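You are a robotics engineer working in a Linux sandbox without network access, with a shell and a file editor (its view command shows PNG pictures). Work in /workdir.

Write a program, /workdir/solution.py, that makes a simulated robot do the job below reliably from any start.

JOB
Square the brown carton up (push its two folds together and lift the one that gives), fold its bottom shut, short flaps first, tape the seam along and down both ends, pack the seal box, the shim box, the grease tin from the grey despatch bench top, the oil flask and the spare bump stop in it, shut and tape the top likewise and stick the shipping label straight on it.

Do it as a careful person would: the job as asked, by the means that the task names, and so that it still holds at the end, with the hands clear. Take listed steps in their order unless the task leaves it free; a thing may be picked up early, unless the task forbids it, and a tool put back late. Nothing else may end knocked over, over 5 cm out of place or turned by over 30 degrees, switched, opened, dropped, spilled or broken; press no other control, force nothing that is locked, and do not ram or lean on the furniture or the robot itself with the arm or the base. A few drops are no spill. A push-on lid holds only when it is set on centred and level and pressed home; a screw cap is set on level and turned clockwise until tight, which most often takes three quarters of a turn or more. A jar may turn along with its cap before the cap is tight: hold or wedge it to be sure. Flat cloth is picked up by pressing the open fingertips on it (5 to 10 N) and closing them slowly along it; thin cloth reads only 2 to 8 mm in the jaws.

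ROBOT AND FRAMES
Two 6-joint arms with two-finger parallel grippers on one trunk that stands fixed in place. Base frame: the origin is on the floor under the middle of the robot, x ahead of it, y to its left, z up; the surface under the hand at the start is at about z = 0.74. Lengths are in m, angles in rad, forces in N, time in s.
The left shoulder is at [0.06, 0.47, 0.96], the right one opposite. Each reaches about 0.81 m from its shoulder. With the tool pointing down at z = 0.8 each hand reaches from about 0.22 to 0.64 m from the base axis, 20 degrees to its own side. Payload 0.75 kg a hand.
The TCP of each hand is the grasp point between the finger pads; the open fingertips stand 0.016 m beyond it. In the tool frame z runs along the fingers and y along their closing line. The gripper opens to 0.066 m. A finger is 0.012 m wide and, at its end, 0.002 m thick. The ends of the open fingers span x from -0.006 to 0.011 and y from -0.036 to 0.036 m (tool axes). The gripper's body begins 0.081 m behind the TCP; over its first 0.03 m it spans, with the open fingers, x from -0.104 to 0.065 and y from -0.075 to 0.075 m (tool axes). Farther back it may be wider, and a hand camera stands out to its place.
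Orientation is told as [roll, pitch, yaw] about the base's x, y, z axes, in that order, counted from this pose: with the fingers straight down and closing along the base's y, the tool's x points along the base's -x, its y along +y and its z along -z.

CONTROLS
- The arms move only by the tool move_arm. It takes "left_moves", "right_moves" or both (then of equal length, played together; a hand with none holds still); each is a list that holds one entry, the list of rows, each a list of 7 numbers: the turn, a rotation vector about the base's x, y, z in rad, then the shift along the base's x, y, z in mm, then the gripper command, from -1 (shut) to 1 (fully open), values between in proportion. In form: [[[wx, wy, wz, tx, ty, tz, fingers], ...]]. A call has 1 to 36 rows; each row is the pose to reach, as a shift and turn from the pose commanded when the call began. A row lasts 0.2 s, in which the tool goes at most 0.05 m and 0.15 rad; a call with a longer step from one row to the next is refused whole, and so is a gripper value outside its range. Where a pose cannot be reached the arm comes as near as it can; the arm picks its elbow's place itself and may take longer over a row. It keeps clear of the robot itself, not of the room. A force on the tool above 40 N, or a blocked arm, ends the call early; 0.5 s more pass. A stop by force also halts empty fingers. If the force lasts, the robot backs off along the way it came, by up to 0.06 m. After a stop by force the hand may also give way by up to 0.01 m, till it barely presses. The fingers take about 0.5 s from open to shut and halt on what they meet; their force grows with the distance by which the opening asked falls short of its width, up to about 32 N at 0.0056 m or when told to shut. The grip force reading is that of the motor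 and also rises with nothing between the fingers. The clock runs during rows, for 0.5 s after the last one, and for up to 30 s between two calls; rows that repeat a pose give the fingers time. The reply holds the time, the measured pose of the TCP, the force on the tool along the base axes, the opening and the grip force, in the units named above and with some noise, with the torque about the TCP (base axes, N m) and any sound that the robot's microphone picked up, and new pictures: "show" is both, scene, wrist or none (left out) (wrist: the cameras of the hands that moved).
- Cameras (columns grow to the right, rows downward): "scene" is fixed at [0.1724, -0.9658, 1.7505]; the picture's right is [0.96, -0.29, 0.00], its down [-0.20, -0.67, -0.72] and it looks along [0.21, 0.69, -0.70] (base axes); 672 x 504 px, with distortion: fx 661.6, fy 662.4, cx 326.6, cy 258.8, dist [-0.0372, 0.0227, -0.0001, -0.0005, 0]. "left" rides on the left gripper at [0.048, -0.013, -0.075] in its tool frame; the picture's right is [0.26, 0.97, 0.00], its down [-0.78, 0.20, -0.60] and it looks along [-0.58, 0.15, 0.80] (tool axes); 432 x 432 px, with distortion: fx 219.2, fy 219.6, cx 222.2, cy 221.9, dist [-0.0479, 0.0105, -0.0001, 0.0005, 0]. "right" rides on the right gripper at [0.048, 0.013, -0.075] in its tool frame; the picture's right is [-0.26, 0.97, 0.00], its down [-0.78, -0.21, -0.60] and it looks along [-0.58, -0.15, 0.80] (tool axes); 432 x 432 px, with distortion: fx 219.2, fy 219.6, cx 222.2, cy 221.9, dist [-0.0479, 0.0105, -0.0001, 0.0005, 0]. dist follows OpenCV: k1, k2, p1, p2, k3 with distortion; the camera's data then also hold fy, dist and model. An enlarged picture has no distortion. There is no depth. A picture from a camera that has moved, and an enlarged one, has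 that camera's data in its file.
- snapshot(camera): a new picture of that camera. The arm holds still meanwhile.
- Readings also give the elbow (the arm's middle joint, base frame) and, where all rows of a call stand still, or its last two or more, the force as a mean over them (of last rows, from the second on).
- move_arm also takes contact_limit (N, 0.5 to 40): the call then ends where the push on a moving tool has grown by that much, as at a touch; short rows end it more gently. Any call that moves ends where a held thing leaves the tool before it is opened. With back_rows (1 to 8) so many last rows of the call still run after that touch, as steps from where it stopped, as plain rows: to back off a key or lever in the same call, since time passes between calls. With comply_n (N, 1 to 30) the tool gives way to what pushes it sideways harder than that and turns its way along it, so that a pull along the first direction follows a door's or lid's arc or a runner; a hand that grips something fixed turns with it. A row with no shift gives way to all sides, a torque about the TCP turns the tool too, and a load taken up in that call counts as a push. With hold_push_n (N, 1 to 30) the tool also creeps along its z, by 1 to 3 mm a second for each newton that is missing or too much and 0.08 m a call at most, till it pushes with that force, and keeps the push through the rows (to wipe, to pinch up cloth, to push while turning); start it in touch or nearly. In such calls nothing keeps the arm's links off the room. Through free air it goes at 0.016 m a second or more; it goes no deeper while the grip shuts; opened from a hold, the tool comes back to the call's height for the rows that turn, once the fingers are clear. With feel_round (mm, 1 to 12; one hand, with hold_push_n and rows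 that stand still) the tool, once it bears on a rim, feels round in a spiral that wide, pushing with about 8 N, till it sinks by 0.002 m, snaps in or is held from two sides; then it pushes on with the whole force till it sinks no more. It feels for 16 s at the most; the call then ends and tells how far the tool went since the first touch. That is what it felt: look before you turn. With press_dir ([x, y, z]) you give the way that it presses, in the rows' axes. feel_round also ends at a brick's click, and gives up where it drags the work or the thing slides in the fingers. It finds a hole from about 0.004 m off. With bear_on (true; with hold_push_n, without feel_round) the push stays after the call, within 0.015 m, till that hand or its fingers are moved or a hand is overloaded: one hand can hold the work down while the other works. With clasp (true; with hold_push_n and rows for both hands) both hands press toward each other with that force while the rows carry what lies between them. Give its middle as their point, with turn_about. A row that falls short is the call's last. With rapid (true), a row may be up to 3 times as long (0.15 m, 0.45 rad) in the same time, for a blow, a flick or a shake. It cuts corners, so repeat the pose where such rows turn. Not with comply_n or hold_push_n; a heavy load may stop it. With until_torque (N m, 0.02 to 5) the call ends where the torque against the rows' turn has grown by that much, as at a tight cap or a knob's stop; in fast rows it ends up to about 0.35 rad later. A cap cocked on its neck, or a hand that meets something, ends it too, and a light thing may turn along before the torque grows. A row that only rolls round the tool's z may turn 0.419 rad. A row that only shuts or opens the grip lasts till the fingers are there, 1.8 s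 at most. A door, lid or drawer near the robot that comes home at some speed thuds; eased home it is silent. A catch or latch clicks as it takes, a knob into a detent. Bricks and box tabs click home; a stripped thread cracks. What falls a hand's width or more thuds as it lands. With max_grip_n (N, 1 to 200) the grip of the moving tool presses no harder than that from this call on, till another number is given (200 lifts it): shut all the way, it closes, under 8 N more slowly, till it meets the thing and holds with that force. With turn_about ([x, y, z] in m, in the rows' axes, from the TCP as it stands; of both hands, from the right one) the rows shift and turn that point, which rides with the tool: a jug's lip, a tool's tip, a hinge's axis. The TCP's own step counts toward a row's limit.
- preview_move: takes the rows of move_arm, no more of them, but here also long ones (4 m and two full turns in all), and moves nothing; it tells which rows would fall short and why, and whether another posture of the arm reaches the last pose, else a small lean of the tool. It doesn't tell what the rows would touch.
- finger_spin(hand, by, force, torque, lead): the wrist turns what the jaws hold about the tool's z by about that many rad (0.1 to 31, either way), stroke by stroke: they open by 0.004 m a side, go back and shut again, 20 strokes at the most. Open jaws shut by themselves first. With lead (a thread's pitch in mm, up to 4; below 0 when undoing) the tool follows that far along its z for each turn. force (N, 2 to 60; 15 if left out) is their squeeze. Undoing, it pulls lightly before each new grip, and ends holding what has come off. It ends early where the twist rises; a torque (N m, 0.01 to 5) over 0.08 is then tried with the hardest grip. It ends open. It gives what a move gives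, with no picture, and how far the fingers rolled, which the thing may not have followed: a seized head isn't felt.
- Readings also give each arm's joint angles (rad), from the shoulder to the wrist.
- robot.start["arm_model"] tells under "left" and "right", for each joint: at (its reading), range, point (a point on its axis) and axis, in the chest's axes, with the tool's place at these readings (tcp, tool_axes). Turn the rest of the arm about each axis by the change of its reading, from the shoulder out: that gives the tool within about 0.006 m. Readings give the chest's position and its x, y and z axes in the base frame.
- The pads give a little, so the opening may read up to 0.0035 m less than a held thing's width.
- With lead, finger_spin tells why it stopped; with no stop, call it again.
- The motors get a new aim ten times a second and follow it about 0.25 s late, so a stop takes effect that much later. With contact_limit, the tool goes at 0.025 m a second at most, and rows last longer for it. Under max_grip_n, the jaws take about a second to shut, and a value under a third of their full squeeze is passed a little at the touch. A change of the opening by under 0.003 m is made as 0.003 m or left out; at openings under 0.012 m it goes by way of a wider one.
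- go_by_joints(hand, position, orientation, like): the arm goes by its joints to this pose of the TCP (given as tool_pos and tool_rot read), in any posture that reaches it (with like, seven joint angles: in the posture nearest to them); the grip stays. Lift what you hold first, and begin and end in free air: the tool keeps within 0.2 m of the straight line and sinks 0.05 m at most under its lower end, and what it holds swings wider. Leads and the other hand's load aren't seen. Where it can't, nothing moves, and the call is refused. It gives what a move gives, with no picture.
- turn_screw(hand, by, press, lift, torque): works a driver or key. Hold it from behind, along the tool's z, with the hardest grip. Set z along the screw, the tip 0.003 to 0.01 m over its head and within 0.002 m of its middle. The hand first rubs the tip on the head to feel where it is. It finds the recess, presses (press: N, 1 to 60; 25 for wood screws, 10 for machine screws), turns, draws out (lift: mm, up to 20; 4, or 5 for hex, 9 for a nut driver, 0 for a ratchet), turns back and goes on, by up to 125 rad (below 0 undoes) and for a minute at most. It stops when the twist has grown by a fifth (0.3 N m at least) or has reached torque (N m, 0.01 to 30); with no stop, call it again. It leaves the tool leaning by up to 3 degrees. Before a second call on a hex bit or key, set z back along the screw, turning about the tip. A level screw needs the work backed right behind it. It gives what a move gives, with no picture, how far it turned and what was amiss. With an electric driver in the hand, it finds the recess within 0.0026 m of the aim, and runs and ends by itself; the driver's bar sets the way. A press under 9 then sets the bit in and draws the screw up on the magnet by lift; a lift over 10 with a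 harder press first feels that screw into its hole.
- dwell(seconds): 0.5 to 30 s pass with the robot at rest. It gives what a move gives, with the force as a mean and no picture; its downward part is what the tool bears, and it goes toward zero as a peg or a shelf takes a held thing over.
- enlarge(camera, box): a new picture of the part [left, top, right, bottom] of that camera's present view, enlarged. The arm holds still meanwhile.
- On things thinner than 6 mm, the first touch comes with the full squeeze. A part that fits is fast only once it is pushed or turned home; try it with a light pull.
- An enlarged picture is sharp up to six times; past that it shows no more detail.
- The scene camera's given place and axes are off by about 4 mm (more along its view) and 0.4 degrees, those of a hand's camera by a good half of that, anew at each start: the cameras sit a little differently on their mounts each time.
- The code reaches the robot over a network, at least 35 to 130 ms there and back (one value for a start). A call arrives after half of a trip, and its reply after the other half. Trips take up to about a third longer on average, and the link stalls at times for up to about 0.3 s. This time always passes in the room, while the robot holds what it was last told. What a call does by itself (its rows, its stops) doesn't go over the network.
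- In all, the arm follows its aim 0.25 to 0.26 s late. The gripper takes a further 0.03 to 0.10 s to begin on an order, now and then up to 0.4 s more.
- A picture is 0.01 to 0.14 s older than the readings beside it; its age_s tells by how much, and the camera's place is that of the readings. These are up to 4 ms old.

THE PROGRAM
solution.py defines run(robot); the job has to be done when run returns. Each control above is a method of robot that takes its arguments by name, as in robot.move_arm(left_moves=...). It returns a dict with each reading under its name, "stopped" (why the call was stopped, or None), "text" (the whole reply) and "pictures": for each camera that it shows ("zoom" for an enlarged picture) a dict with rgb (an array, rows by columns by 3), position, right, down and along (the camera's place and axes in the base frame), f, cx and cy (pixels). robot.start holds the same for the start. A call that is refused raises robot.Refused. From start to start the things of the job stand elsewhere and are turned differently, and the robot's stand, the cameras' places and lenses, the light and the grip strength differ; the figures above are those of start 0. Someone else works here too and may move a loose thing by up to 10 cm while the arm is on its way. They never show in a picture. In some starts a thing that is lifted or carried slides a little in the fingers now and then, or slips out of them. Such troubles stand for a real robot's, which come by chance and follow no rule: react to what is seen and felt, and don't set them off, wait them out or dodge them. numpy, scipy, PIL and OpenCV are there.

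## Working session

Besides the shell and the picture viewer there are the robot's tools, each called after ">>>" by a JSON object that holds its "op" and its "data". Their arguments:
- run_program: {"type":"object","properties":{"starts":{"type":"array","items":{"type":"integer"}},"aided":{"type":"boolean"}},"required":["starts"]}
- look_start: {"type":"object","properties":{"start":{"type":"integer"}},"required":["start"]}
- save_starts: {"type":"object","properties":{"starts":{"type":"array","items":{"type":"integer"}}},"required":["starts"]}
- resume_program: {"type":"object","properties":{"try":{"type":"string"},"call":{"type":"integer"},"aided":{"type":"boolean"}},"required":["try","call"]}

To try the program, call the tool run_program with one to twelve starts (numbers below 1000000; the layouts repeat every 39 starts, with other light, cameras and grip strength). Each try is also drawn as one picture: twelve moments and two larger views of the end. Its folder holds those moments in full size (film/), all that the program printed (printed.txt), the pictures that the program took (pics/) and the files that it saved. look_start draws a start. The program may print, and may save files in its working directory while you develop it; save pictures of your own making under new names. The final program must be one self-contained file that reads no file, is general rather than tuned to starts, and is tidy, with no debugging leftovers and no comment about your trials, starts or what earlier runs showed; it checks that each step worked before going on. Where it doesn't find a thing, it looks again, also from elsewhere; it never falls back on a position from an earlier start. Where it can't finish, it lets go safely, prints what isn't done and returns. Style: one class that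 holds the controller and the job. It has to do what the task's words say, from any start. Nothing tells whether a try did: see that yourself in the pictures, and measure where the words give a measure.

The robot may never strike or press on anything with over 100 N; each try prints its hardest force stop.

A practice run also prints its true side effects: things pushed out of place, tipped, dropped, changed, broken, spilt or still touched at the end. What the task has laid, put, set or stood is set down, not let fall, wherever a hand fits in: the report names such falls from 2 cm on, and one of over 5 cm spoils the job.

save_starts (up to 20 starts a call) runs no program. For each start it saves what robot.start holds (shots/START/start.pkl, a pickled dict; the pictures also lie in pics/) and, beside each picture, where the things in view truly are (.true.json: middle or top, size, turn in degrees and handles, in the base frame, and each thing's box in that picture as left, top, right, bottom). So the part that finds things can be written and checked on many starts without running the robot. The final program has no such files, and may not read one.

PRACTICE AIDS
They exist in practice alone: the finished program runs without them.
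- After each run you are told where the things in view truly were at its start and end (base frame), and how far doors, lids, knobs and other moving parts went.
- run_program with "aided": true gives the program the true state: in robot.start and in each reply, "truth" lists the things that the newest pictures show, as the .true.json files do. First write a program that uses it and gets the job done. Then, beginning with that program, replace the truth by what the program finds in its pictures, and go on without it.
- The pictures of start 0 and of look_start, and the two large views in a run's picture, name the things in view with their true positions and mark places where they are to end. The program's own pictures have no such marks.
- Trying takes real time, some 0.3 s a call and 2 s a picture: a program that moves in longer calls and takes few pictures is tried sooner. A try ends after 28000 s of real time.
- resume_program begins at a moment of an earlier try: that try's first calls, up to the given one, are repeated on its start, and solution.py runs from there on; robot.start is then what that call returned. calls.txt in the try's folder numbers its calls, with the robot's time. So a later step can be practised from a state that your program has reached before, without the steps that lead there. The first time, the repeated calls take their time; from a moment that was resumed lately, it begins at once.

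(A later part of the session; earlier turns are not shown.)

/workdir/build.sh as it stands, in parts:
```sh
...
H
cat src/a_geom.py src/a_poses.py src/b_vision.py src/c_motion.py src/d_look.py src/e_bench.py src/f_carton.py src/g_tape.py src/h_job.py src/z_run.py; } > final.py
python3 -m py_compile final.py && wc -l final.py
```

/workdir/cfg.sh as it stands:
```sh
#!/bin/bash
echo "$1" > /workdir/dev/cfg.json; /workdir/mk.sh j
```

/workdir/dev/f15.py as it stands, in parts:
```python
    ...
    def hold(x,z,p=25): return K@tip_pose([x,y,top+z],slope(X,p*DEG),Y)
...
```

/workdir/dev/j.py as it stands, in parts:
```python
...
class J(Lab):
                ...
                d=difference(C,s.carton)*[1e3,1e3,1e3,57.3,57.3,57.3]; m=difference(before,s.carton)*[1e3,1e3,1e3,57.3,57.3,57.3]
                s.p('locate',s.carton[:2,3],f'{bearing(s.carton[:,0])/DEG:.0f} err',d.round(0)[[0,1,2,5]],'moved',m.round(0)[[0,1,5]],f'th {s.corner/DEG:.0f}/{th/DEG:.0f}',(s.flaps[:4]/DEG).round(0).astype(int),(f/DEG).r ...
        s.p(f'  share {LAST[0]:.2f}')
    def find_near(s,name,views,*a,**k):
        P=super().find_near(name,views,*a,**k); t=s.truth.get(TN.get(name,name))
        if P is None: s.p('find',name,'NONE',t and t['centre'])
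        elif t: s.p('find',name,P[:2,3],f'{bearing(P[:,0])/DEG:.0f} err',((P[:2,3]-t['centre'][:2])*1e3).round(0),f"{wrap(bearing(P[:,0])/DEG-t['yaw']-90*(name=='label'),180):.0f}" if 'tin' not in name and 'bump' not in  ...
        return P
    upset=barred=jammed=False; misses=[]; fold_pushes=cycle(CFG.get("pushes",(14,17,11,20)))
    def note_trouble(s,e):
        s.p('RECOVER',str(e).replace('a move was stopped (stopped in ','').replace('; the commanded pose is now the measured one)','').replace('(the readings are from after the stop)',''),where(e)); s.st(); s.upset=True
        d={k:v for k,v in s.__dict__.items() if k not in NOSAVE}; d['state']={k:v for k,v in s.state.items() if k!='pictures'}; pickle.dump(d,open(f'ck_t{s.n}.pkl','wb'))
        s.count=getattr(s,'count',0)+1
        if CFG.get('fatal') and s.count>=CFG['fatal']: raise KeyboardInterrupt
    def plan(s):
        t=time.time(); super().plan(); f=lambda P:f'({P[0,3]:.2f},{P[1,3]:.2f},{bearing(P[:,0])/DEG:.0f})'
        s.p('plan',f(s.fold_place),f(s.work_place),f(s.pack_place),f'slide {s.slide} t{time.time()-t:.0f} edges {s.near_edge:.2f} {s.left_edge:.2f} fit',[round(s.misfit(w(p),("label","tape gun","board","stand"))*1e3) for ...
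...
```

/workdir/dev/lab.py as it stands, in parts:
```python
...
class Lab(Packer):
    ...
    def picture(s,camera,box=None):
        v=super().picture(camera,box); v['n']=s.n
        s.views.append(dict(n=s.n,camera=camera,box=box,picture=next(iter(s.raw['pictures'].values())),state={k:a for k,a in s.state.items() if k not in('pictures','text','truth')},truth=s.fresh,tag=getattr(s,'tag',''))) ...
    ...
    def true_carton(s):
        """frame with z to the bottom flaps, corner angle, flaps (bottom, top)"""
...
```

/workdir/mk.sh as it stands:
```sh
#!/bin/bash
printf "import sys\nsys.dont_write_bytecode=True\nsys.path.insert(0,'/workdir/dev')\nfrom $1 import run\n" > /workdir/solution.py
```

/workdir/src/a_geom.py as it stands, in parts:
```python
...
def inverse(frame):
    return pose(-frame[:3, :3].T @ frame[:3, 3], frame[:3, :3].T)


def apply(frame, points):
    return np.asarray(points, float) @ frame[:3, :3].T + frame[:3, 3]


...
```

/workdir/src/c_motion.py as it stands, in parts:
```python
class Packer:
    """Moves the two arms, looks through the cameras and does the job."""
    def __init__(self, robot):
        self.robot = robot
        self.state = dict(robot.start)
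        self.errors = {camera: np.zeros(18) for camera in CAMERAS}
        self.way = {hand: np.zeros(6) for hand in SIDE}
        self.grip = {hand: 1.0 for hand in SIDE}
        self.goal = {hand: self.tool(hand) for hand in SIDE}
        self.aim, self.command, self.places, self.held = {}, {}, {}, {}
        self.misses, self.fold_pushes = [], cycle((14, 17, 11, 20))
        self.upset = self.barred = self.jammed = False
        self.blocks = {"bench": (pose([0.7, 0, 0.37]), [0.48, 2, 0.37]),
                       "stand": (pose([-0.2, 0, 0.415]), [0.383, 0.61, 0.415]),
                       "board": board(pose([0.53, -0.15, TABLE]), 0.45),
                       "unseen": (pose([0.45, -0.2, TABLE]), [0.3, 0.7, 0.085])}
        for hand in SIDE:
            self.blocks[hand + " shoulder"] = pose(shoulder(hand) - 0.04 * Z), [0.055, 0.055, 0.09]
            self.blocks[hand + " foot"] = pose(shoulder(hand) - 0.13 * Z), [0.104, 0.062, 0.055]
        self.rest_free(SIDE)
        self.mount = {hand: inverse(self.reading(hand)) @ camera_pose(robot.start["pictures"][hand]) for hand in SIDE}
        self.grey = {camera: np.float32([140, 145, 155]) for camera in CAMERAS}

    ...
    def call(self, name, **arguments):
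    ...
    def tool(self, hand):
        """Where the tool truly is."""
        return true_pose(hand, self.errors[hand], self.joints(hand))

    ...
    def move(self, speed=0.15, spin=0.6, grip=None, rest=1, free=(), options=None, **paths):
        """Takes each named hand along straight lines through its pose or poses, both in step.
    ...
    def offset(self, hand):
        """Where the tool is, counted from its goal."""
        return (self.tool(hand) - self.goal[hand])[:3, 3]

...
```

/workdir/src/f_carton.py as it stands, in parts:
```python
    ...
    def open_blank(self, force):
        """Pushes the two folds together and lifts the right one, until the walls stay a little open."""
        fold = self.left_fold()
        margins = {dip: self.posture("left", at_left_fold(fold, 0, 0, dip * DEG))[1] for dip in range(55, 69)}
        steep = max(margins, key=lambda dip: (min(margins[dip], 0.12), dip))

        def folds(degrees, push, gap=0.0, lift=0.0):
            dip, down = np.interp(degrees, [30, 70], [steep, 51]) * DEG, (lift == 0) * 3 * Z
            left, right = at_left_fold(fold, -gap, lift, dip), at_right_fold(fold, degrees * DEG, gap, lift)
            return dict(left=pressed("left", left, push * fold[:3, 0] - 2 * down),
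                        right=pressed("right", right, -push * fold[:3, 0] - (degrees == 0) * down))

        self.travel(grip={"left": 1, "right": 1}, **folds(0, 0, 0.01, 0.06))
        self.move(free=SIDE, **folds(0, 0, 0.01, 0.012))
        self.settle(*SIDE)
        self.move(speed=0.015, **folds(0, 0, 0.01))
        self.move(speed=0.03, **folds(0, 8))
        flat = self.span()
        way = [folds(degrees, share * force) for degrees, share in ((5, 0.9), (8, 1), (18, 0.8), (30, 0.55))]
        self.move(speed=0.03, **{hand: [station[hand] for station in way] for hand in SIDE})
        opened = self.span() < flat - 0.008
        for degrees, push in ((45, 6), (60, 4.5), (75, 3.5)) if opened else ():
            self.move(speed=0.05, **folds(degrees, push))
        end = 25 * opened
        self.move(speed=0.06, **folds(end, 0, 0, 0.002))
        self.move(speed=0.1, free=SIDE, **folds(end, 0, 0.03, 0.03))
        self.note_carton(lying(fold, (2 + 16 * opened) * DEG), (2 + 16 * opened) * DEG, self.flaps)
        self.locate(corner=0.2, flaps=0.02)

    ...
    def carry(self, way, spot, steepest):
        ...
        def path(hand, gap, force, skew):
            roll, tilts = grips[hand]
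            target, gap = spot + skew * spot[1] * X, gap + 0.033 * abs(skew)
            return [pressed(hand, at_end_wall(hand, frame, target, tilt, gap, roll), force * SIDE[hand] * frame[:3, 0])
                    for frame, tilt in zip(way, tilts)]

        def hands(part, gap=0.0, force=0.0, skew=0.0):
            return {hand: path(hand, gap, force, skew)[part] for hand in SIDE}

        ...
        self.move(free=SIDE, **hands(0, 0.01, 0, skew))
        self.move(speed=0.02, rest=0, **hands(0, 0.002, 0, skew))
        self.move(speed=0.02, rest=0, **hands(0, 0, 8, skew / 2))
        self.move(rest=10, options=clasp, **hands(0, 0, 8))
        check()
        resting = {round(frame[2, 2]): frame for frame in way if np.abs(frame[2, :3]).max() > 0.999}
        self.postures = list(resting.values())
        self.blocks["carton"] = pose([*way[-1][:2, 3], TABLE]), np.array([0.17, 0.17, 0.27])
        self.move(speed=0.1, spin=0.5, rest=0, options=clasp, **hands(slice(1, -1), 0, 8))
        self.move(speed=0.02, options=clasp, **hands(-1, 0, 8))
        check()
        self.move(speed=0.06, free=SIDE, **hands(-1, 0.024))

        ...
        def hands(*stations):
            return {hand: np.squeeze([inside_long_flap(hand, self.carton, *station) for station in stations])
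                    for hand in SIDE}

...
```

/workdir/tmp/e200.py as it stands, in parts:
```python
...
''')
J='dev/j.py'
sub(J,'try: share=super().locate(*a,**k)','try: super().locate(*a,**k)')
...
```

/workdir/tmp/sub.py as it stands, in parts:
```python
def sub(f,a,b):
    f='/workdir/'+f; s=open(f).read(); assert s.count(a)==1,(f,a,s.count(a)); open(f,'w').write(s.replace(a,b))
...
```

```bash
cd /workdir && python3 - <<'E'
import sys; sys.path.insert(0,'tmp')
from sub import *
sub('src/f_carton.py','self.move(speed=0.03, **{hand: [station','self.move(speed=0.025, **{hand: [station')
sub('src/c_motion.py','cycle((14, 17, 11, 20))','cycle((16, 19, 14, 22))')
sub('dev/j.py','(14,17,11,20)','(16,19,14,22)')
E
sed -n '/CK clear/,$p' runs/114_start10/log.txt | cut -c1-200 | head -50; grep -h plan runs/114_start10/log.txt; cd tmp; python3 t42.py 10 4 5 7 13 17 29 37
```

```text
[200 324] CK clear 200 real 187
[212 343] locate [ 0.327 -0.272] -91 err [-4. -1. -1. -0.] moved [ 7. -7. -1.] th 2/2 [0 0 0 0] [0 0 0 0 0 0 0 0]
[212 343]   share 0.99
[229 372] locate [ 0.324 -0.271] -91 err [-4. -1. -1. -0.] moved [-4.  1.  0.] th 2/2 [0 0 0 0] [0 0 0 0 0 0 0 0]
[229 372]   share 0.99
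[249 408] locate [ 0.32  -0.267] -91 err [-4. -0. -0. -0.] moved [-3. -1.  0.] th 19/20 [0 0 0 0] [0 0 0 0 0 0 0 0]
[249 408]   share 0.94
[257 431]   overbend 0.2568 L [ 0.324 -0.009  0.935] e[-0.  2.  0.] F[ 4 -6 -3] o0.0655 R [ 0.332 -0.275  0.872] e[ 9. -1. 11.] F[ -9 -12  28] o0.0655
[266 452] locate [ 0.33  -0.272] -91 err [-4. -2.  0. -0.] moved [10. 15.  0.] th 93/93 [0 0 0 0] [0 0 0 0 0 0 0 0]
[266 452]   share 0.91
[267 454] CK square 267 real 163
[296 505] locate [ 0.31 -0.07] -83 err [-15.  -3. -24.  -3.] moved [0. 0. 0.] th 92/87 [0 0 0 0] [0 1 0 0 3 0 0 0]
[296 505] RECOVER the carton was not found in a shape that it can have ['attempt', 'stand_up', 'locate']
[296 505] L [0.349 0.111 1.112] e[ 1. -1.  2.] F[10 -8  5] o0.0658 R [ 0.325 -0.257  1.108] e[ 0. -1. -0.] F[-6 -2 -3] o0.0660
[317 535] locate [ 0.31 -0.07] -83 err [-15.  -3. -24.  -3.] moved [0. 0. 0.] th 92/87 [0 0 0 0] [0 1 0 0 3 0 0 0]
[317 535] RECOVER the carton was not found in a shape that it can have ['attempt', 'recover', 'locate']
[317 535] L [0.347 0.112 1.111] e[-0.  1.  1.] F[11 -7  5] o0.0658 R [ 0.326 -0.256  1.109] e[1. 0. 0.] F[-6 -1 -4] o0.0660
[338 565] locate [ 0.31 -0.07] -83 err [-15.  -3. -24.  -3.] moved [0. 0. 0.] th 92/87 [0 0 0 0] [0 1 0 0 3 0 0 0]
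[338 565] RECOVER the carton was not found in a shape that it can have ['attempt', 'recover', 'locate']
[338 565] L [0.347 0.11  1.111] e[-0. -1.  1.] F[ 9 -8  5] o0.0658 R [ 0.326 -0.257  1.11 ] e[0. 0. 1.] F[-3  0 -3] o0.0660
[359 594] locate [ 0.31 -0.07] -83 err [-15.  -3. -24.  -3.] moved [0. 0. 0.] th 92/87 [0 0 0 0] [0 1 0 0 3 0 0 0]
[359 594] RECOVER the carton was not found in a shape that it can have ['attempt', 'recover', 'locate']
[359 594] L [0.347 0.111 1.112] e[ 0. -0.  2.] F[10 -7  4] o0.0658 R [ 0.325 -0.257  1.11 ] e[-0. -0.  1.] F[-8 -2 -3] o0.0660
[359 594] TROUBLE the carton was not found in a shape that it can have ['attempt', 'recover', 'locate']
[359 594] L [0.347 0.111 1.112] e[ 0. -0.  2.] F[10 -7  4] o0.0658 R [ 0.325 -0.257  1.11 ] e[-0. -0.  1.] F[-8 -2 -3] o0.0660
[67 113] plan (0.32,-0.06,-90) (0.35,-0.12,-38) (0.31,-0.07,-83) slide 0.08 t21 edges 0.18 0.30 fit [30, 9, 4]
10 [68 132] plan (0.32,-0.06,-90) (0.35,-0.12,-38) (0.31,-0.07,-83) slide 0.08 t16 edges 0.18 0.30 fit [30, 9, 4]
     carton:label -5 carton:stand 1 carton:label 5 0l:label 7
     [144, 98, 65, 54, 57, 45]     [300, 211, 154, 106, 80, 68]
4 [63 104] plan (0.34,-0.08,-90) (0.35,-0.12,-38) (0.35,-0.05,-83) slide 0.08 t7 edges 0.19 0.25 fit [17, 2, 0]
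     carton:label -2 carton:label 10 0l:joint2 16
     [86, 56, 30, 23, 26, 23]     [74, 42, 22, 16, 18, 16]
5 [66 112] plan (0.34,-0.08,-90) (0.37,-0.10,-38) (0.35,-0.05,-83) slide 0.08 t5 edges 0.18 0.30 fit [10, 0, 0]
     2r:tape gun 11 0l:joint2 16
     [46, 34, 17, 18, 21, 23]     [41, 14, 6, 9, 12, 15]
7 [63 102] plan (0.34,-0.00,-90) (0.37,-0.10,-38) (0.35,-0.05,-83) slide 0.08 t1 edges 0.20 0.36 fit [1, 0, 0]
     
     [72, 55, 31, 25, 28, 23]     [88, 55, 34, 23, 25, 20]
13 [63 112] plan (0.34,0.02,-90) (0.37,-0.10,-38) (0.35,-0.05,-83) slide 0.08 t5 edges 0.20 0.40 fit [9, 0, 0]
     carton:label 10 2r:tape gun 19
     [45, 34, 16, 18, 21, 23]     [39, 13, 6, 9, 12, 15]
17 [64 109] plan (0.34,0.02,-82) (0.37,-0.10,-30) (0.36,-0.03,-83) slide 0.04 t5 edges 0.23 0.36 fit [14, 0, 0]
     carton:label 2 carton:label 6 0l:joint5 19
     [70, 54, 32, 25, 24, 17]     [32, 10, 6, 9, 12, 15]
29 [63 108] plan (0.34,-0.02,-90) (0.37,-0.10,-38) (0.35,-0.05,-83) slide 0.08 t4 edges 0.19 0.35 fit [7, 0, 0]
     2r:tape gun 13
     [51, 38, 19, 18, 21, 23]     [44, 16, 6, 9, 12, 15]
37 [63 117] plan (0.34,-0.02,-90) (0.37,-0.10,-38) (0.35,-0.05,-83) slide 0.08 t4 edges 0.19 0.35 fit [7, 0, 0]
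     2r:tape gun 14 carton:label 19
     [60, 44, 22, 18, 21, 23]     [50, 20, 6, 9, 12, 15]
```

View /workdir/runs/114_start10/film.png

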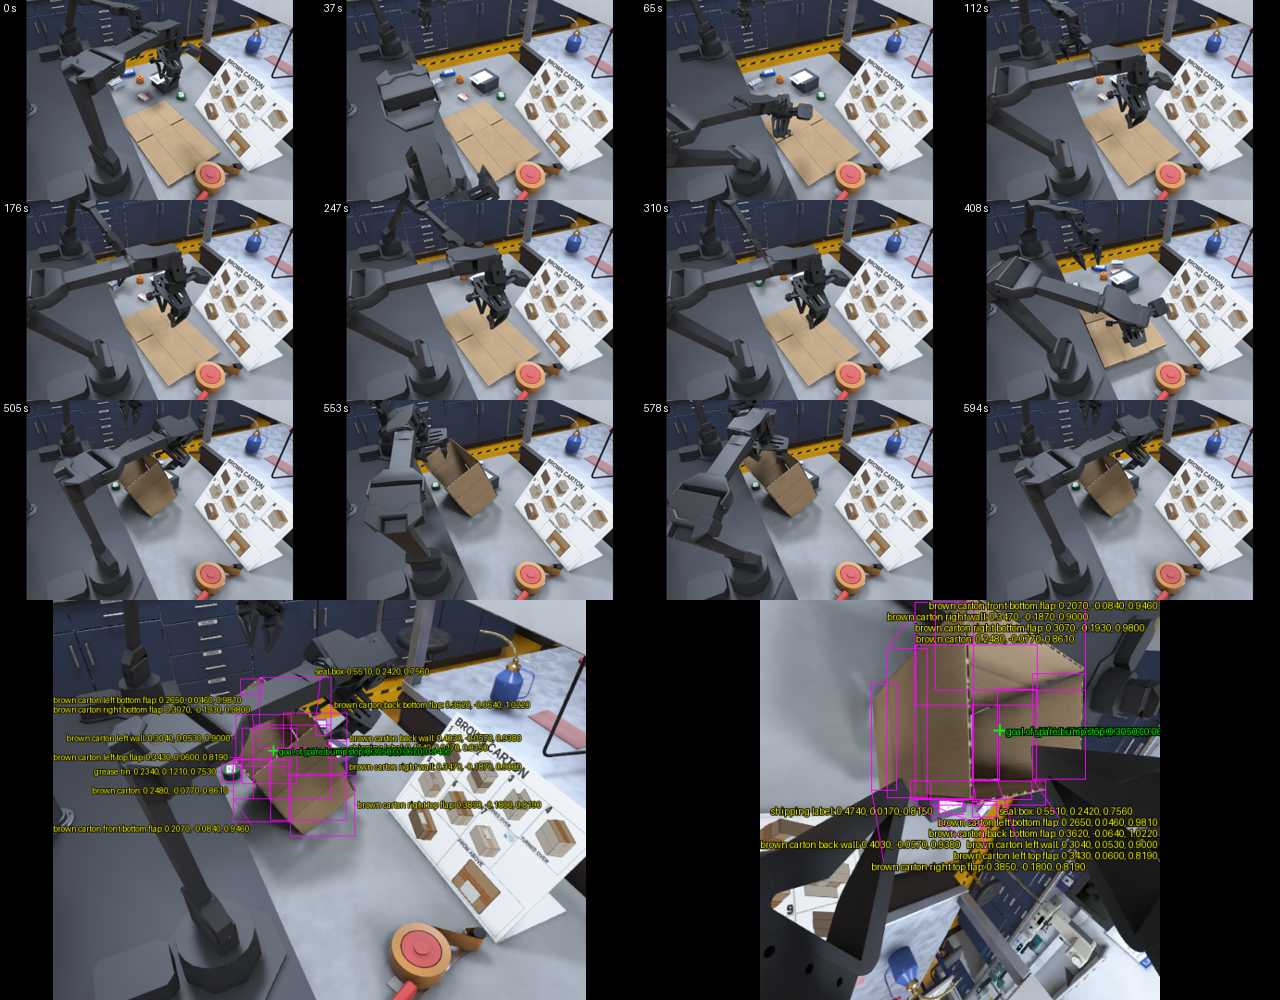

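```bash
cd /workdir && ./cfg.sh '{"resume":["114_start10","square"],"stop":"stand","fatal":1,"film":["carry"],"split":{"carry":1}}'
```

```text
(no output)
```

>>> {"op": "resume_program", "data": {"try": "114_start10", "call": 267, "aided": true}}

```text
start 10: the program ran to its end; ended at 498 s after 38 calls; force stops 0; side effects: none; picture: runs/120_start10/film.png
truly, at the start (base frame, m): brown carton middle [0.333, -0.234, 0.742], turned -80.0 degrees; seal box middle [0.242, 0.132, 0.756], turned -160.0 degrees; brown carton inside top [0.289, -0.241, 0.828], turned -80.0 degrees; shim box middle [0.345, -0.036, 0.751], turned -68.0 degrees; grease tin middle [0.538, -0.109, 0.753], turned 70.0 degrees; oil flask middle [0.335, 0.212, 0.755], turned 178.0 degrees; spare bump stop middle [0.382, 0.117, 0.76], turned 4.0 degrees; shipping label middle [0.474, 0.017, 0.815], turned -75.0 degrees; label feeder middle [0.499, 0.024, 0.777], turned -75.0 degrees; brown carton left wall middle [0.327, -0.199, 0.749], turned to 2.0 degrees (shut 90.0, open 0.0); brown carton back wall middle [0.362, -0.401, 0.752], turned to 178.0 degrees (shut 90.0, open 0.0); brown carton front bottom flap middle [0.24, -0.25, 0.742], turned to 0.0 degrees (shut 90.0, open 0.0); brown carton front top flap middle [0.425, -0.218, 0.742], turned to 0.0 degrees (shut 90.0, open 0.0); brown carton left bottom flap middle [0.238, -0.214, 0.749], turned to 0.0 degrees (shut 90.0, open 0.0); brown carton left top flap middle [0.415, -0.184, 0.749], turned to 0.0 degrees (shut 90.0, open 0.0); brown carton back bottom flap middle [0.269, -0.417, 0.752], turned to 0.0 degrees (shut 90.0, open 0.0)
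truly, at the end (base frame, m): brown carton middle [0.218, -0.081, 0.876], turned -82.0 degrees; brown carton inside top [0.304, -0.07, 0.921], turned -82.0 degrees; shim box middle [0.502, 0.16, 0.751], turned 3.0 degrees; grease tin middle [0.234, 0.121, 0.753], turned 75.0 degrees; oil flask middle [0.421, 0.241, 0.755], turned 143.0 degrees; spare bump stop middle [0.416, 0.142, 0.76], turned 9.0 degrees; shipping label middle [0.474, 0.017, 0.815], turned -75.0 degrees; brown carton left bottom flap middle [0.288, 0.051, 0.966], turned to 0.1 degrees (shut 90.0, open 0.0); brown carton left wall middle [0.288, 0.051, 0.876], turned to 89.8 degrees (shut 90.0, open 0.0); brown carton right bottom flap middle [0.321, -0.19, 0.966], turned to 0.1 degrees (shut 90.0, open 0.0); brown carton left top flap middle [0.288, 0.051, 0.787], turned to 0.0 degrees (shut 90.0, open 0.0); red tape gun middle [0.369, -0.601, 0.769], turned 21.0 degrees; brown carton front bottom flap middle [0.218, -0.081, 0.97], turned to 0.2 degrees (shut 90.0, open 0.0); brown carton back bottom flap middle [0.39, -0.058, 0.97], turned to 0.1 degrees (shut 90.0, open 0.0); brown carton right wall middle [0.321, -0.19, 0.876], turned to 89.8 degrees (shut 90.0, open 0.0); brown carton back wall middle [0.39, -0.058, 0.876], turned to 90.2 degrees (shut 90.0, open 0.0)
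truly, parts that move: brown carton left wall turns from 90 (shut) to 0 (open) degrees: 2 at the start, 2 to 135 on the way, 89.8 at the end; brown carton back wall turns from 90 (shut) to 0 (open) degrees: 178 at the start, 45 to 178 on the way, 90.2 at the end; brown carton front bottom flap turns from 90 (shut) to 0 (open) degrees: 0 at the start, 0 to 0.2 on the way, 0.2 at the end; brown carton front top flap turns from 90 (shut) to 0 (open) degrees: 0 at the start, 0 to 0.4 on the way, 0.4 at the end; brown carton left bottom flap turns from 90 (shut) to 0 (open) degrees: 0 at the start, 0 to 0.1 on the way, 0.1 at the end; brown carton left top flap turns from 90 (shut) to 0 (open) degrees: 0 at the start, 0 to 0 on the way, 0 at the end; brown carton back bottom flap turns from 90 (shut) to 0 (open) degrees: 0 at the start, 0 to 0.1 on the way, 0.1 at the end; brown carton right wall turns from 90 (shut) to 0 (open) degrees: 2 at the start, 2 to 135 on the way, 89.8 at the end
```

```bash
cd /workdir && cut -c1-170 runs/120_start10/log.txt | head -50
```

```text
[272 461]    film TRUE [ 0.334 -0.27   0.828] -90.4 z [-1.    0.01 -0.  ] th93 b[? 0 0 0] t[? 0 ? 0]
[272 461]       tips [-135.   27.   24.] [138.  27.  23.]
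[274 463]    film TRUE [ 0.334 -0.27   0.828] -90.4 z [-1.    0.01 -0.  ] th93 b[? 0 0 0] t[? 0 ? 0]
[274 463]       tips [-129.   28.   23.] [129.  28.  24.]
[276 465]    film TRUE [ 0.334 -0.271  0.829] -90.0 z [-1.  0. -0.] th90 b[? 0 0 0] t[? 0 ? 0]
[276 465]       tips [-124.   29.   27.] [125.  28.  25.]
[278 468]    film TRUE [ 0.334 -0.271  0.829] -90.0 z [-1.  0. -0.] th90 b[? 0 0 0] t[? 0 ? 0]
[278 468]       tips [-124.   29.   27.] [125.  28.  25.]
[280 470]    film TRUE [ 0.334 -0.272  0.923] -89.6 z [-1.   -0.01  0.  ] th90 b[? 0 0 0] t[? 0 ? 0]
[280 470]       tips [-124.   29.   28.] [125.  27.  25.]
[282 471]    film TRUE [ 0.325 -0.238  0.955] -86.9 z [-0.96 -0.05  0.26] th90 b[? 0 0 0] t[? 0 ? 0]
[282 471]       tips [-123.   29.   27.] [126.  27.  24.]
[284 472]    film TRUE [ 0.319 -0.203  0.978] -86.0 z [-0.87 -0.06  0.5 ] th89 b[? 0 0 0] t[? 0 ? 0]
[284 472]       tips [-123.   29.   26.] [125.  27.  23.]
[286 473]    film TRUE [ 0.315 -0.17   0.992] -84.6 z [-0.71 -0.07  0.71] th89 b[? 0 0 0] t[? 0 ? 0]
[286 473]       tips [-123.   28.   25.] [125.  26.  23.]
[288 474]    film TRUE [ 0.311 -0.137  0.995] -83.6 z [-0.5  -0.05  0.86] th89 b[? 0 0 0] t[? 0 ? 0]
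[288 474]       tips [-123.   28.   25.] [125.  26.  22.]
[290 476]    film TRUE [ 0.307 -0.103  0.987] -82.6 z [-0.26 -0.03  0.96] th89 b[? 0 0 0] t[? 0 ? 0]
[290 476]       tips [-123.   29.   24.] [125.  26.  21.]
[292 477]    film TRUE [ 0.303 -0.07   0.969] -82.0 z [-0.01  0.01  1.  ] th90 b[? 0 0 0] t[? 0 ? 0]
[292 477]       tips [-123.   29.   24.] [124.  26.  20.]
[294 483]    film TRUE [ 0.307 -0.07   0.877] -81.9 z [0. 0. 1.] th89 b[? 0 0 0] t[? 0 ? 0]
[294 483]       tips [-123.   28.   24.] [124.  26.  19.]
[296 484]    film TRUE [ 0.304 -0.069  0.876] -82.2 z [-0. -0.  1.] th90 b[? 0 0 0] t[? 0 ? 0]
[296 484]       tips [-149.   36.   21.] [153.  31.  20.]
[303 494] locate [ 0.302 -0.072] -82 err [-2. -2. -0. -0.] moved [-8. -2.  1.] th 90/90 [ 0  0  0 -1] [0 0 0 0 0 0 0 0]
[303 494]   share 0.95
[304 496] CK stand 304 real 52
[305 498] END
```

```bash
cd /workdir && ./cfg.sh '{"resume":["114_start10","square"],"stop":"stand","fatal":1,"film":["carry"],"verbose":["stand"]}'
```

```text
(no output)
```

>>> {"op": "resume_program", "data": {"try": "114_start10", "call": 267, "aided": true}}

```text
start 10: the program ran to its end; ended at 506 s after 37 calls; force stops 0; side effects: none; picture: runs/121_start10/film.png
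truly, at the start (base frame, m): brown carton middle [0.333, -0.234, 0.742], turned -80.0 degrees; seal box middle [0.242, 0.132, 0.756], turned -160.0 degrees; brown carton inside top [0.289, -0.241, 0.828], turned -80.0 degrees; shim box middle [0.345, -0.036, 0.751], turned -68.0 degrees; grease tin middle [0.538, -0.109, 0.753], turned 70.0 degrees; oil flask middle [0.335, 0.212, 0.755], turned 178.0 degrees; spare bump stop middle [0.382, 0.117, 0.76], turned 4.0 degrees; shipping label middle [0.474, 0.017, 0.815], turned -75.0 degrees; label feeder middle [0.499, 0.024, 0.777], turned -75.0 degrees; brown carton left wall middle [0.327, -0.199, 0.749], turned to 2.0 degrees (shut 90.0, open 0.0); brown carton back wall middle [0.362, -0.401, 0.752], turned to 178.0 degrees (shut 90.0, open 0.0); brown carton front bottom flap middle [0.24, -0.25, 0.742], turned to 0.0 degrees (shut 90.0, open 0.0); brown carton front top flap middle [0.425, -0.218, 0.742], turned to 0.0 degrees (shut 90.0, open 0.0); brown carton left bottom flap middle [0.238, -0.214, 0.749], turned to 0.0 degrees (shut 90.0, open 0.0); brown carton left top flap middle [0.415, -0.184, 0.749], turned to 0.0 degrees (shut 90.0, open 0.0); brown carton back bottom flap middle [0.269, -0.417, 0.752], turned to 0.0 degrees (shut 90.0, open 0.0)
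truly, at the end (base frame, m): brown carton middle [0.244, -0.077, 0.861], turned -80.0 degrees; seal box middle [0.551, 0.242, 0.756], turned -25.0 degrees; brown carton inside top [0.301, -0.068, 0.94], turned -80.0 degrees; shim box middle [0.502, 0.16, 0.751], turned 3.0 degrees; grease tin middle [0.234, 0.121, 0.753], turned 75.0 degrees; oil flask middle [0.421, 0.241, 0.755], turned 143.0 degrees; spare bump stop middle [0.416, 0.142, 0.76], turned 9.0 degrees; shipping label middle [0.474, 0.017, 0.815], turned -75.0 degrees; brown carton right bottom flap middle [0.302, -0.193, 0.98], turned to 1.0 degrees (shut 90.0, open 0.0); brown carton left bottom flap middle [0.261, 0.046, 0.981], turned to 0.1 degrees (shut 90.0, open 0.0); brown carton back bottom flap middle [0.357, -0.064, 1.022], turned to 0.1 degrees (shut 90.0, open 0.0); brown carton right wall middle [0.341, -0.188, 0.9], turned to 87.8 degrees (shut 90.0, open 0.0); brown carton left wall middle [0.301, 0.053, 0.9], turned to 87.8 degrees (shut 90.0, open 0.0); brown carton back wall middle [0.398, -0.057, 0.938], turned to 92.2 degrees (shut 90.0, open 0.0); brown carton front bottom flap middle [0.203, -0.084, 0.946], turned to 0.2 degrees (shut 90.0, open 0.0); brown carton left top flap middle [0.34, 0.059, 0.819], turned to 0.0 degrees (shut 90.0, open 0.0)
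truly, parts that move: brown carton left wall turns from 90 (shut) to 0 (open) degrees: 2 at the start, 2 to 93.1 on the way, 87.8 at the end; brown carton back wall turns from 90 (shut) to 0 (open) degrees: 178 at the start, 86.9 to 178 on the way, 92.2 at the end; brown carton front bottom flap turns from 90 (shut) to 0 (open) degrees: 0 at the start, 0 to 0.2 on the way, 0.2 at the end; brown carton front top flap turns from 90 (shut) to 0 (open) degrees: 0 at the start, 0 to 2.6 on the way, 2.6 at the end; brown carton left bottom flap turns from 90 (shut) to 0 (open) degrees: 0 at the start, 0 to 0.1 on the way, 0.1 at the end; brown carton left top flap turns from 90 (shut) to 0 (open) degrees: 0 at the start, 0 to 0 on the way, 0 at the end; brown carton back bottom flap turns from 90 (shut) to 0 (open) degrees: 0 at the start, 0 to 0.1 on the way, 0.1 at the end; brown carton right bottom flap turns from 90 (shut) to 0 (open) degrees: 0.1 at the start, 0.1 to 1 on the way, 1 at the end
```

```bash
cd /workdir && cut -c1-170 runs/$(ls runs | sort | tail -1)/log.txt | head -40; ls runs | sort | tail -1
```

```text
[270 461]   carry 0.2727 L [ 0.309 -0.118  0.855] e[-1. -1. -1.] F[-4  8  6] o0.0000 R [ 0.308 -0.423  0.855] e[ 1. -0. -1.] F[ 2 -1  3] o0.0660
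[272 461]    film TRUE [ 0.334 -0.27   0.828] -90.4 z [-1.    0.01  0.  ] th93 b[0 0 0 0] t[? 0 0 0]
[272 461]       tips [-136.   27.   25.] [137.  27.  24.]
[273 462]   carry 0.2579 L [ 0.311 -0.125  0.857] e[1. 0. 1.] F[-4 10  5] o0.0000 R [ 0.308 -0.416  0.857] e[ 0. -0.  0.] F[ 3 -3 -9] o0.0660
[274 462]    film TRUE [ 0.334 -0.27   0.828] -90.4 z [-1.    0.01  0.  ] th93 b[0 0 0 0] t[? 0 0 0]
[274 462]       tips [-129.   29.   23.] [129.  28.  24.]
[275 465]   carry 0.2488 L [ 0.306 -0.131  0.858] e[20. 10. -3.] F[-6 23  7] o0.0000 R [ 0.308 -0.412  0.856] e[  5. -10.   0.] F[  1 -13  -4] o0.0660
[276 465]    film TRUE [ 0.334 -0.271  0.829] -90.0 z [-1. -0.  0.] th90 b[? 0 0 0] t[? 0 0 0]
[276 465]       tips [-124.   29.   27.] [125.  28.  25.]
[277 468]   carry 0.2489 L [ 0.306 -0.131  0.858] e[21. 11. -3.] F[-1 11  4] o0.0000 R [ 0.307 -0.413  0.856] e[  4. -10.   0.] F[ 0 -7  0] o0.0660
[278 468]    film TRUE [ 0.334 -0.272  0.829] -90.4 z [-1.    0.01  0.  ] th90 b[? 0 0 0] t[? 0 0 0]
[278 468]       tips [-124.   29.   28.] [125.  28.  25.]
[279 472]   carry 0.2481 L [0.31  0.074 0.991] e[ 2. 12.  1.] F[1 0 4] o0.0000 R [ 0.344 -0.204  0.988] e[  3. -14.  -1.] F[-6 -5  2] o0.0660
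[280 472]    film TRUE [ 0.313 -0.065  0.949] -81.0 z [-0.41 -0.1   0.91] th90 b[? 0 0 0] t[? 0 0 0]
[280 472]       tips [-123.   33.   29.] [125.  27.  37.]
[281 478]   carry 0.2467 L [0.314 0.071 0.901] e[6. 9. 5.] F[-6 10  9] o0.0000 R [ 0.352 -0.205  0.898] e[ 11. -15.   4.] F[-5 -7  8] o0.0660
[282 478]    film TRUE [ 0.315 -0.069  0.897] -80.3 z [-0.44 -0.08  0.9 ] th88 b[? 1 0 0] t[? 0 -4 0]
[282 478]       tips [-122.   23.   -4.] [124.  14.  -3.]
[283 480]   carry 0.3044 L [0.318 0.1   0.896] e[0. 4. 2.] F[ 6 -4 -8] o0.0000 R [ 0.358 -0.234  0.895] e[ 0. -5.  2.] F[ 1  1 -1] o0.0660
[284 480]    film TRUE [ 0.321 -0.067  0.9  ] -80.4 z [-0.44 -0.07  0.9 ] th88 b[? 1 0 0] t[? 0 -1 0]
[284 480]       tips [-149.   21.  -12.] [155.   8.  -6.]
[304 506] locate [ 0.31 -0.07] -83 err [-11.  -3. -24.  -3.] moved [0. 0. 0.] th 92/88 [0 0 0 0] [ 0  1  0  0  3  0 -1  0]
[304 506] RECOVER the carton was not found in a shape that it can have ['attempt', 'stand_up', 'locate']
[304 506] L [0.349 0.113 1.115] e[1. 1. 5.] F[ 9 -6  3] o0.0658 R [ 0.326 -0.257  1.11 ] e[ 1. -0.  1.] F[-7 -2 -3] o0.0660
121_start10
```

```bash
cd /workdir && cat > dev/p7.py <<'E'
_mv=J.move
def mv(s,**k):
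    if k.get('spin')==0.5 and 'clasp' in (k.get('options') or {}):
        P={h:k[h] for h in SIDE}; B={h:k[h][::-1][1:] for h in SIDE}
        def lagged(tag):
            s.truth={}; s.picture('scene'); C,th,_=s.true_carton(); G=inverse(C)@s.tool('right')
            s.p(tag,'z',C[:3,2].round(2),f'roll in hand {np.degrees(np.arctan2(G[2,1],G[1,1])):.0f} th {th/DEG:.0f}',*[(apply(inverse(C)@s.tool(h),FINGERTIP)*1e3).round(0) for h in SIDE],*[(s.offset(h)*1e3).round(0) for h in SIDE])
        Packer.move(s,speed=.1,spin=.5,rest=0,options=k['options'],**{h:P[h][:1] for h in SIDE}); lagged('lifted')
        for tag,sp,spin,opt in (('slow',.05,.25,k['options']),('plain',.1,.5,None),('plain slow',.06,.3,None),('n9',.1,.5,dict(hold_push_n=9,clasp=True)),('fast',.1,.5,k['options'])):
            Packer.move(s,speed=sp,spin=spin,rest=0,options=opt,**P); lagged(tag)
            Packer.move(s,speed=sp,spin=spin,rest=0,options=opt,**B); lagged(tag+' back')
            Packer.move(s,rest=10,options=k['options'],**{h:P[h][:1] for h in SIDE})
        raise KeyboardInterrupt
    return _mv(s,**k)
J.move=mv
E
./cfg.sh '{"resume":["114_start10","square"],"stop":"stand","fatal":1,"patch":"p7"}'
```

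```text
(no output)
```

>>> {"op": "resume_program", "data": {"try": "114_start10", "call": 267, "aided": true}}

```text
start 10: the program ran to its end; ended at 535 s after 33 calls; force stops 0; side effects: w carton right bottom is still touched; w carton front bottom is still touched; w carton left bottom is still touched; w carton back bottom is still touched; picture: runs/122_start10/film.png
truly, at the start (base frame, m): brown carton middle [0.333, -0.234, 0.742], turned -80.0 degrees; seal box middle [0.242, 0.132, 0.756], turned -160.0 degrees; brown carton inside top [0.289, -0.241, 0.828], turned -80.0 degrees; shim box middle [0.345, -0.036, 0.751], turned -68.0 degrees; grease tin middle [0.538, -0.109, 0.753], turned 70.0 degrees; oil flask middle [0.335, 0.212, 0.755], turned 178.0 degrees; spare bump stop middle [0.382, 0.117, 0.76], turned 4.0 degrees; shipping label middle [0.474, 0.017, 0.815], turned -75.0 degrees; label feeder middle [0.499, 0.024, 0.777], turned -75.0 degrees; brown carton left wall middle [0.327, -0.199, 0.749], turned to 2.0 degrees (shut 90.0, open 0.0); brown carton back wall middle [0.362, -0.401, 0.752], turned to 178.0 degrees (shut 90.0, open 0.0); brown carton front bottom flap middle [0.24, -0.25, 0.742], turned to 0.0 degrees (shut 90.0, open 0.0); brown carton front top flap middle [0.425, -0.218, 0.742], turned to 0.0 degrees (shut 90.0, open 0.0); brown carton left bottom flap middle [0.238, -0.214, 0.749], turned to 0.0 degrees (shut 90.0, open 0.0); brown carton left top flap middle [0.415, -0.184, 0.749], turned to 0.0 degrees (shut 90.0, open 0.0); brown carton back bottom flap middle [0.269, -0.417, 0.752], turned to 0.0 degrees (shut 90.0, open 0.0)
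truly, at the end (base frame, m): brown carton middle [0.309, -0.172, 0.787], turned -84.0 degrees; seal box middle [0.551, 0.242, 0.756], turned -25.0 degrees; brown carton inside top [0.297, -0.172, 0.884], turned -84.0 degrees; shim box middle [0.502, 0.16, 0.751], turned 3.0 degrees; grease tin middle [0.234, 0.121, 0.753], turned 75.0 degrees; shipping label middle [0.474, 0.017, 0.815], turned -75.0 degrees; brown carton right bottom flap middle [0.267, -0.346, 0.886], turned to 1.1 degrees (shut 90.0, open 0.0); brown carton left bottom flap middle [0.243, -0.105, 0.885], turned to 0.9 degrees (shut 90.0, open 0.0); brown carton right wall middle [0.35, -0.338, 0.855], turned to 54.8 degrees (shut 90.0, open 0.0); brown carton back bottom flap middle [0.28, -0.271, 0.953], turned to 1.5 degrees (shut 90.0, open 0.0); brown carton left wall middle [0.327, -0.096, 0.854], turned to 54.8 degrees (shut 90.0, open 0.0); brown carton back wall middle [0.368, -0.263, 0.922], turned to 125.2 degrees (shut 90.0, open 0.0); brown carton front bottom flap middle [0.222, -0.18, 0.821], turned to 1.8 degrees (shut 90.0, open 0.0); brown carton left top flap middle [0.411, -0.088, 0.823], turned to 0.0 degrees (shut 90.0, open 0.0); brown carton right top flap middle [0.434, -0.33, 0.823], turned to 0.2 degrees (shut 90.0, open 0.0); brown carton back top flap middle [0.456, -0.254, 0.889], turned to 0.5 degrees (shut 90.0, open 0.0)
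truly, parts that move: brown carton left wall turns from 90 (shut) to 0 (open) degrees: 2 at the start, 2 to 93.1 on the way, 54.8 at the end; brown carton back wall turns from 90 (shut) to 0 (open) degrees: 178 at the start, 86.9 to 178 on the way, 125.2 at the end; brown carton front bottom flap turns from 90 (shut) to 0 (open) degrees: 0 at the start, 0 to 4.6 on the way, 1.8 at the end; brown carton front top flap turns from 90 (shut) to 0 (open) degrees: 0 at the start, 0 to 4.2 on the way, 4.2 at the end; brown carton left bottom flap turns from 90 (shut) to 0 (open) degrees: 0 at the start, 0 to 0.9 on the way, 0.9 at the end; brown carton left top flap turns from 90 (shut) to 0 (open) degrees: 0 at the start, 0 to 0 on the way, 0 at the end; brown carton back bottom flap turns from 90 (shut) to 0 (open) degrees: 0 at the start, 0 to 2 on the way, 1.5 at the end; brown carton right bottom flap turns from 90 (shut) to 0 (open) degrees: 0.1 at the start, 0.1 to 1.2 on the way, 1.1 at the end
```

```bash
cd /workdir && cut -c1-190 runs/$(ls runs | sort | tail -1)/log.txt | head -40
```

```text
[275 469] lifted z [-1.   -0.    0.01] roll in hand 0 th 90 [-124.   29.   28.] [125.  28.  25.] [20. 10. -3.] [  4. -12.  -1.]
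[277 476] slow z [-0.01  0.01  1.  ] roll in hand 0 th 90 [-123.   29.   24.] [124.  26.  19.] [ 6.  9. -1.] [ 10. -15.  -1.]
[279 484] slow back z [-1.   -0.04  0.01] roll in hand 0 th 90 [-123.   29.   28.] [125.  29.  25.] [ 8. 11. -3.] [  3. -10.  -0.]
[282 491] plain z [-0.01  0.01  1.  ] roll in hand 0 th 90 [-123.   28.   24.] [124.  26.  20.] [ 5.  9. -0.] [  9. -15.  -1.]
[284 495] plain back z [-1.   -0.03  0.  ] roll in hand 0 th 90 [-123.   29.   28.] [125.  28.  25.] [12. 11. -3.] [  4. -10.  -0.]
[287 504] plain slow z [-0.01  0.01  1.  ] roll in hand 0 th 90 [-123.   29.   24.] [124.  27.  20.] [ 7. 10. -0.] [ 10. -14.   0.]
[289 510] plain slow back z [-1.   -0.03  0.01] roll in hand 1 th 90 [-124.   29.   29.] [125.  29.  25.] [13. 11. -2.] [  4. -10.   1.]
[292 517] n9 z [-0.01  0.01  1.  ] roll in hand 0 th 90 [-123.   29.   24.] [124.  27.  20.] [7. 9. 0.] [ 11. -15.  -0.]
[294 521] n9 back z [-1.   -0.03  0.04] roll in hand 2 th 89 [-122.   37.   33.] [126.  34.  28.] [ 9. 10. -4.] [  3. -11.   1.]
[297 528] fast z [-0.46 -0.1   0.88] roll in hand -27 th 89 [-122.   43.   35.] [125.  34.  43.] [ 1. 11.  1.] [  4. -13.  -0.]
[299 532] fast back z [-0.93 -0.1   0.35] roll in hand 20 th 64 [-75.  82.  73.] [147.  74.  77.] [ 3. -3.  5.] [1. 3. 2.]
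```

```bash
cd /workdir && python3 - <<'E'
import sys; sys.path.insert(0,'tmp')
from sub import *
sub('src/f_carton.py','self.move(speed=0.1, spin=0.5, rest=0, options=clasp, **hands(slice(1, -1), 0, 8))','self.move(speed=0.07, spin=0.35, rest=0, **hands(slice(1, -1), 0, 8))')
E
./cfg.sh '{"fatal":6,"rolls":1}'
```

```text
(no output)
```

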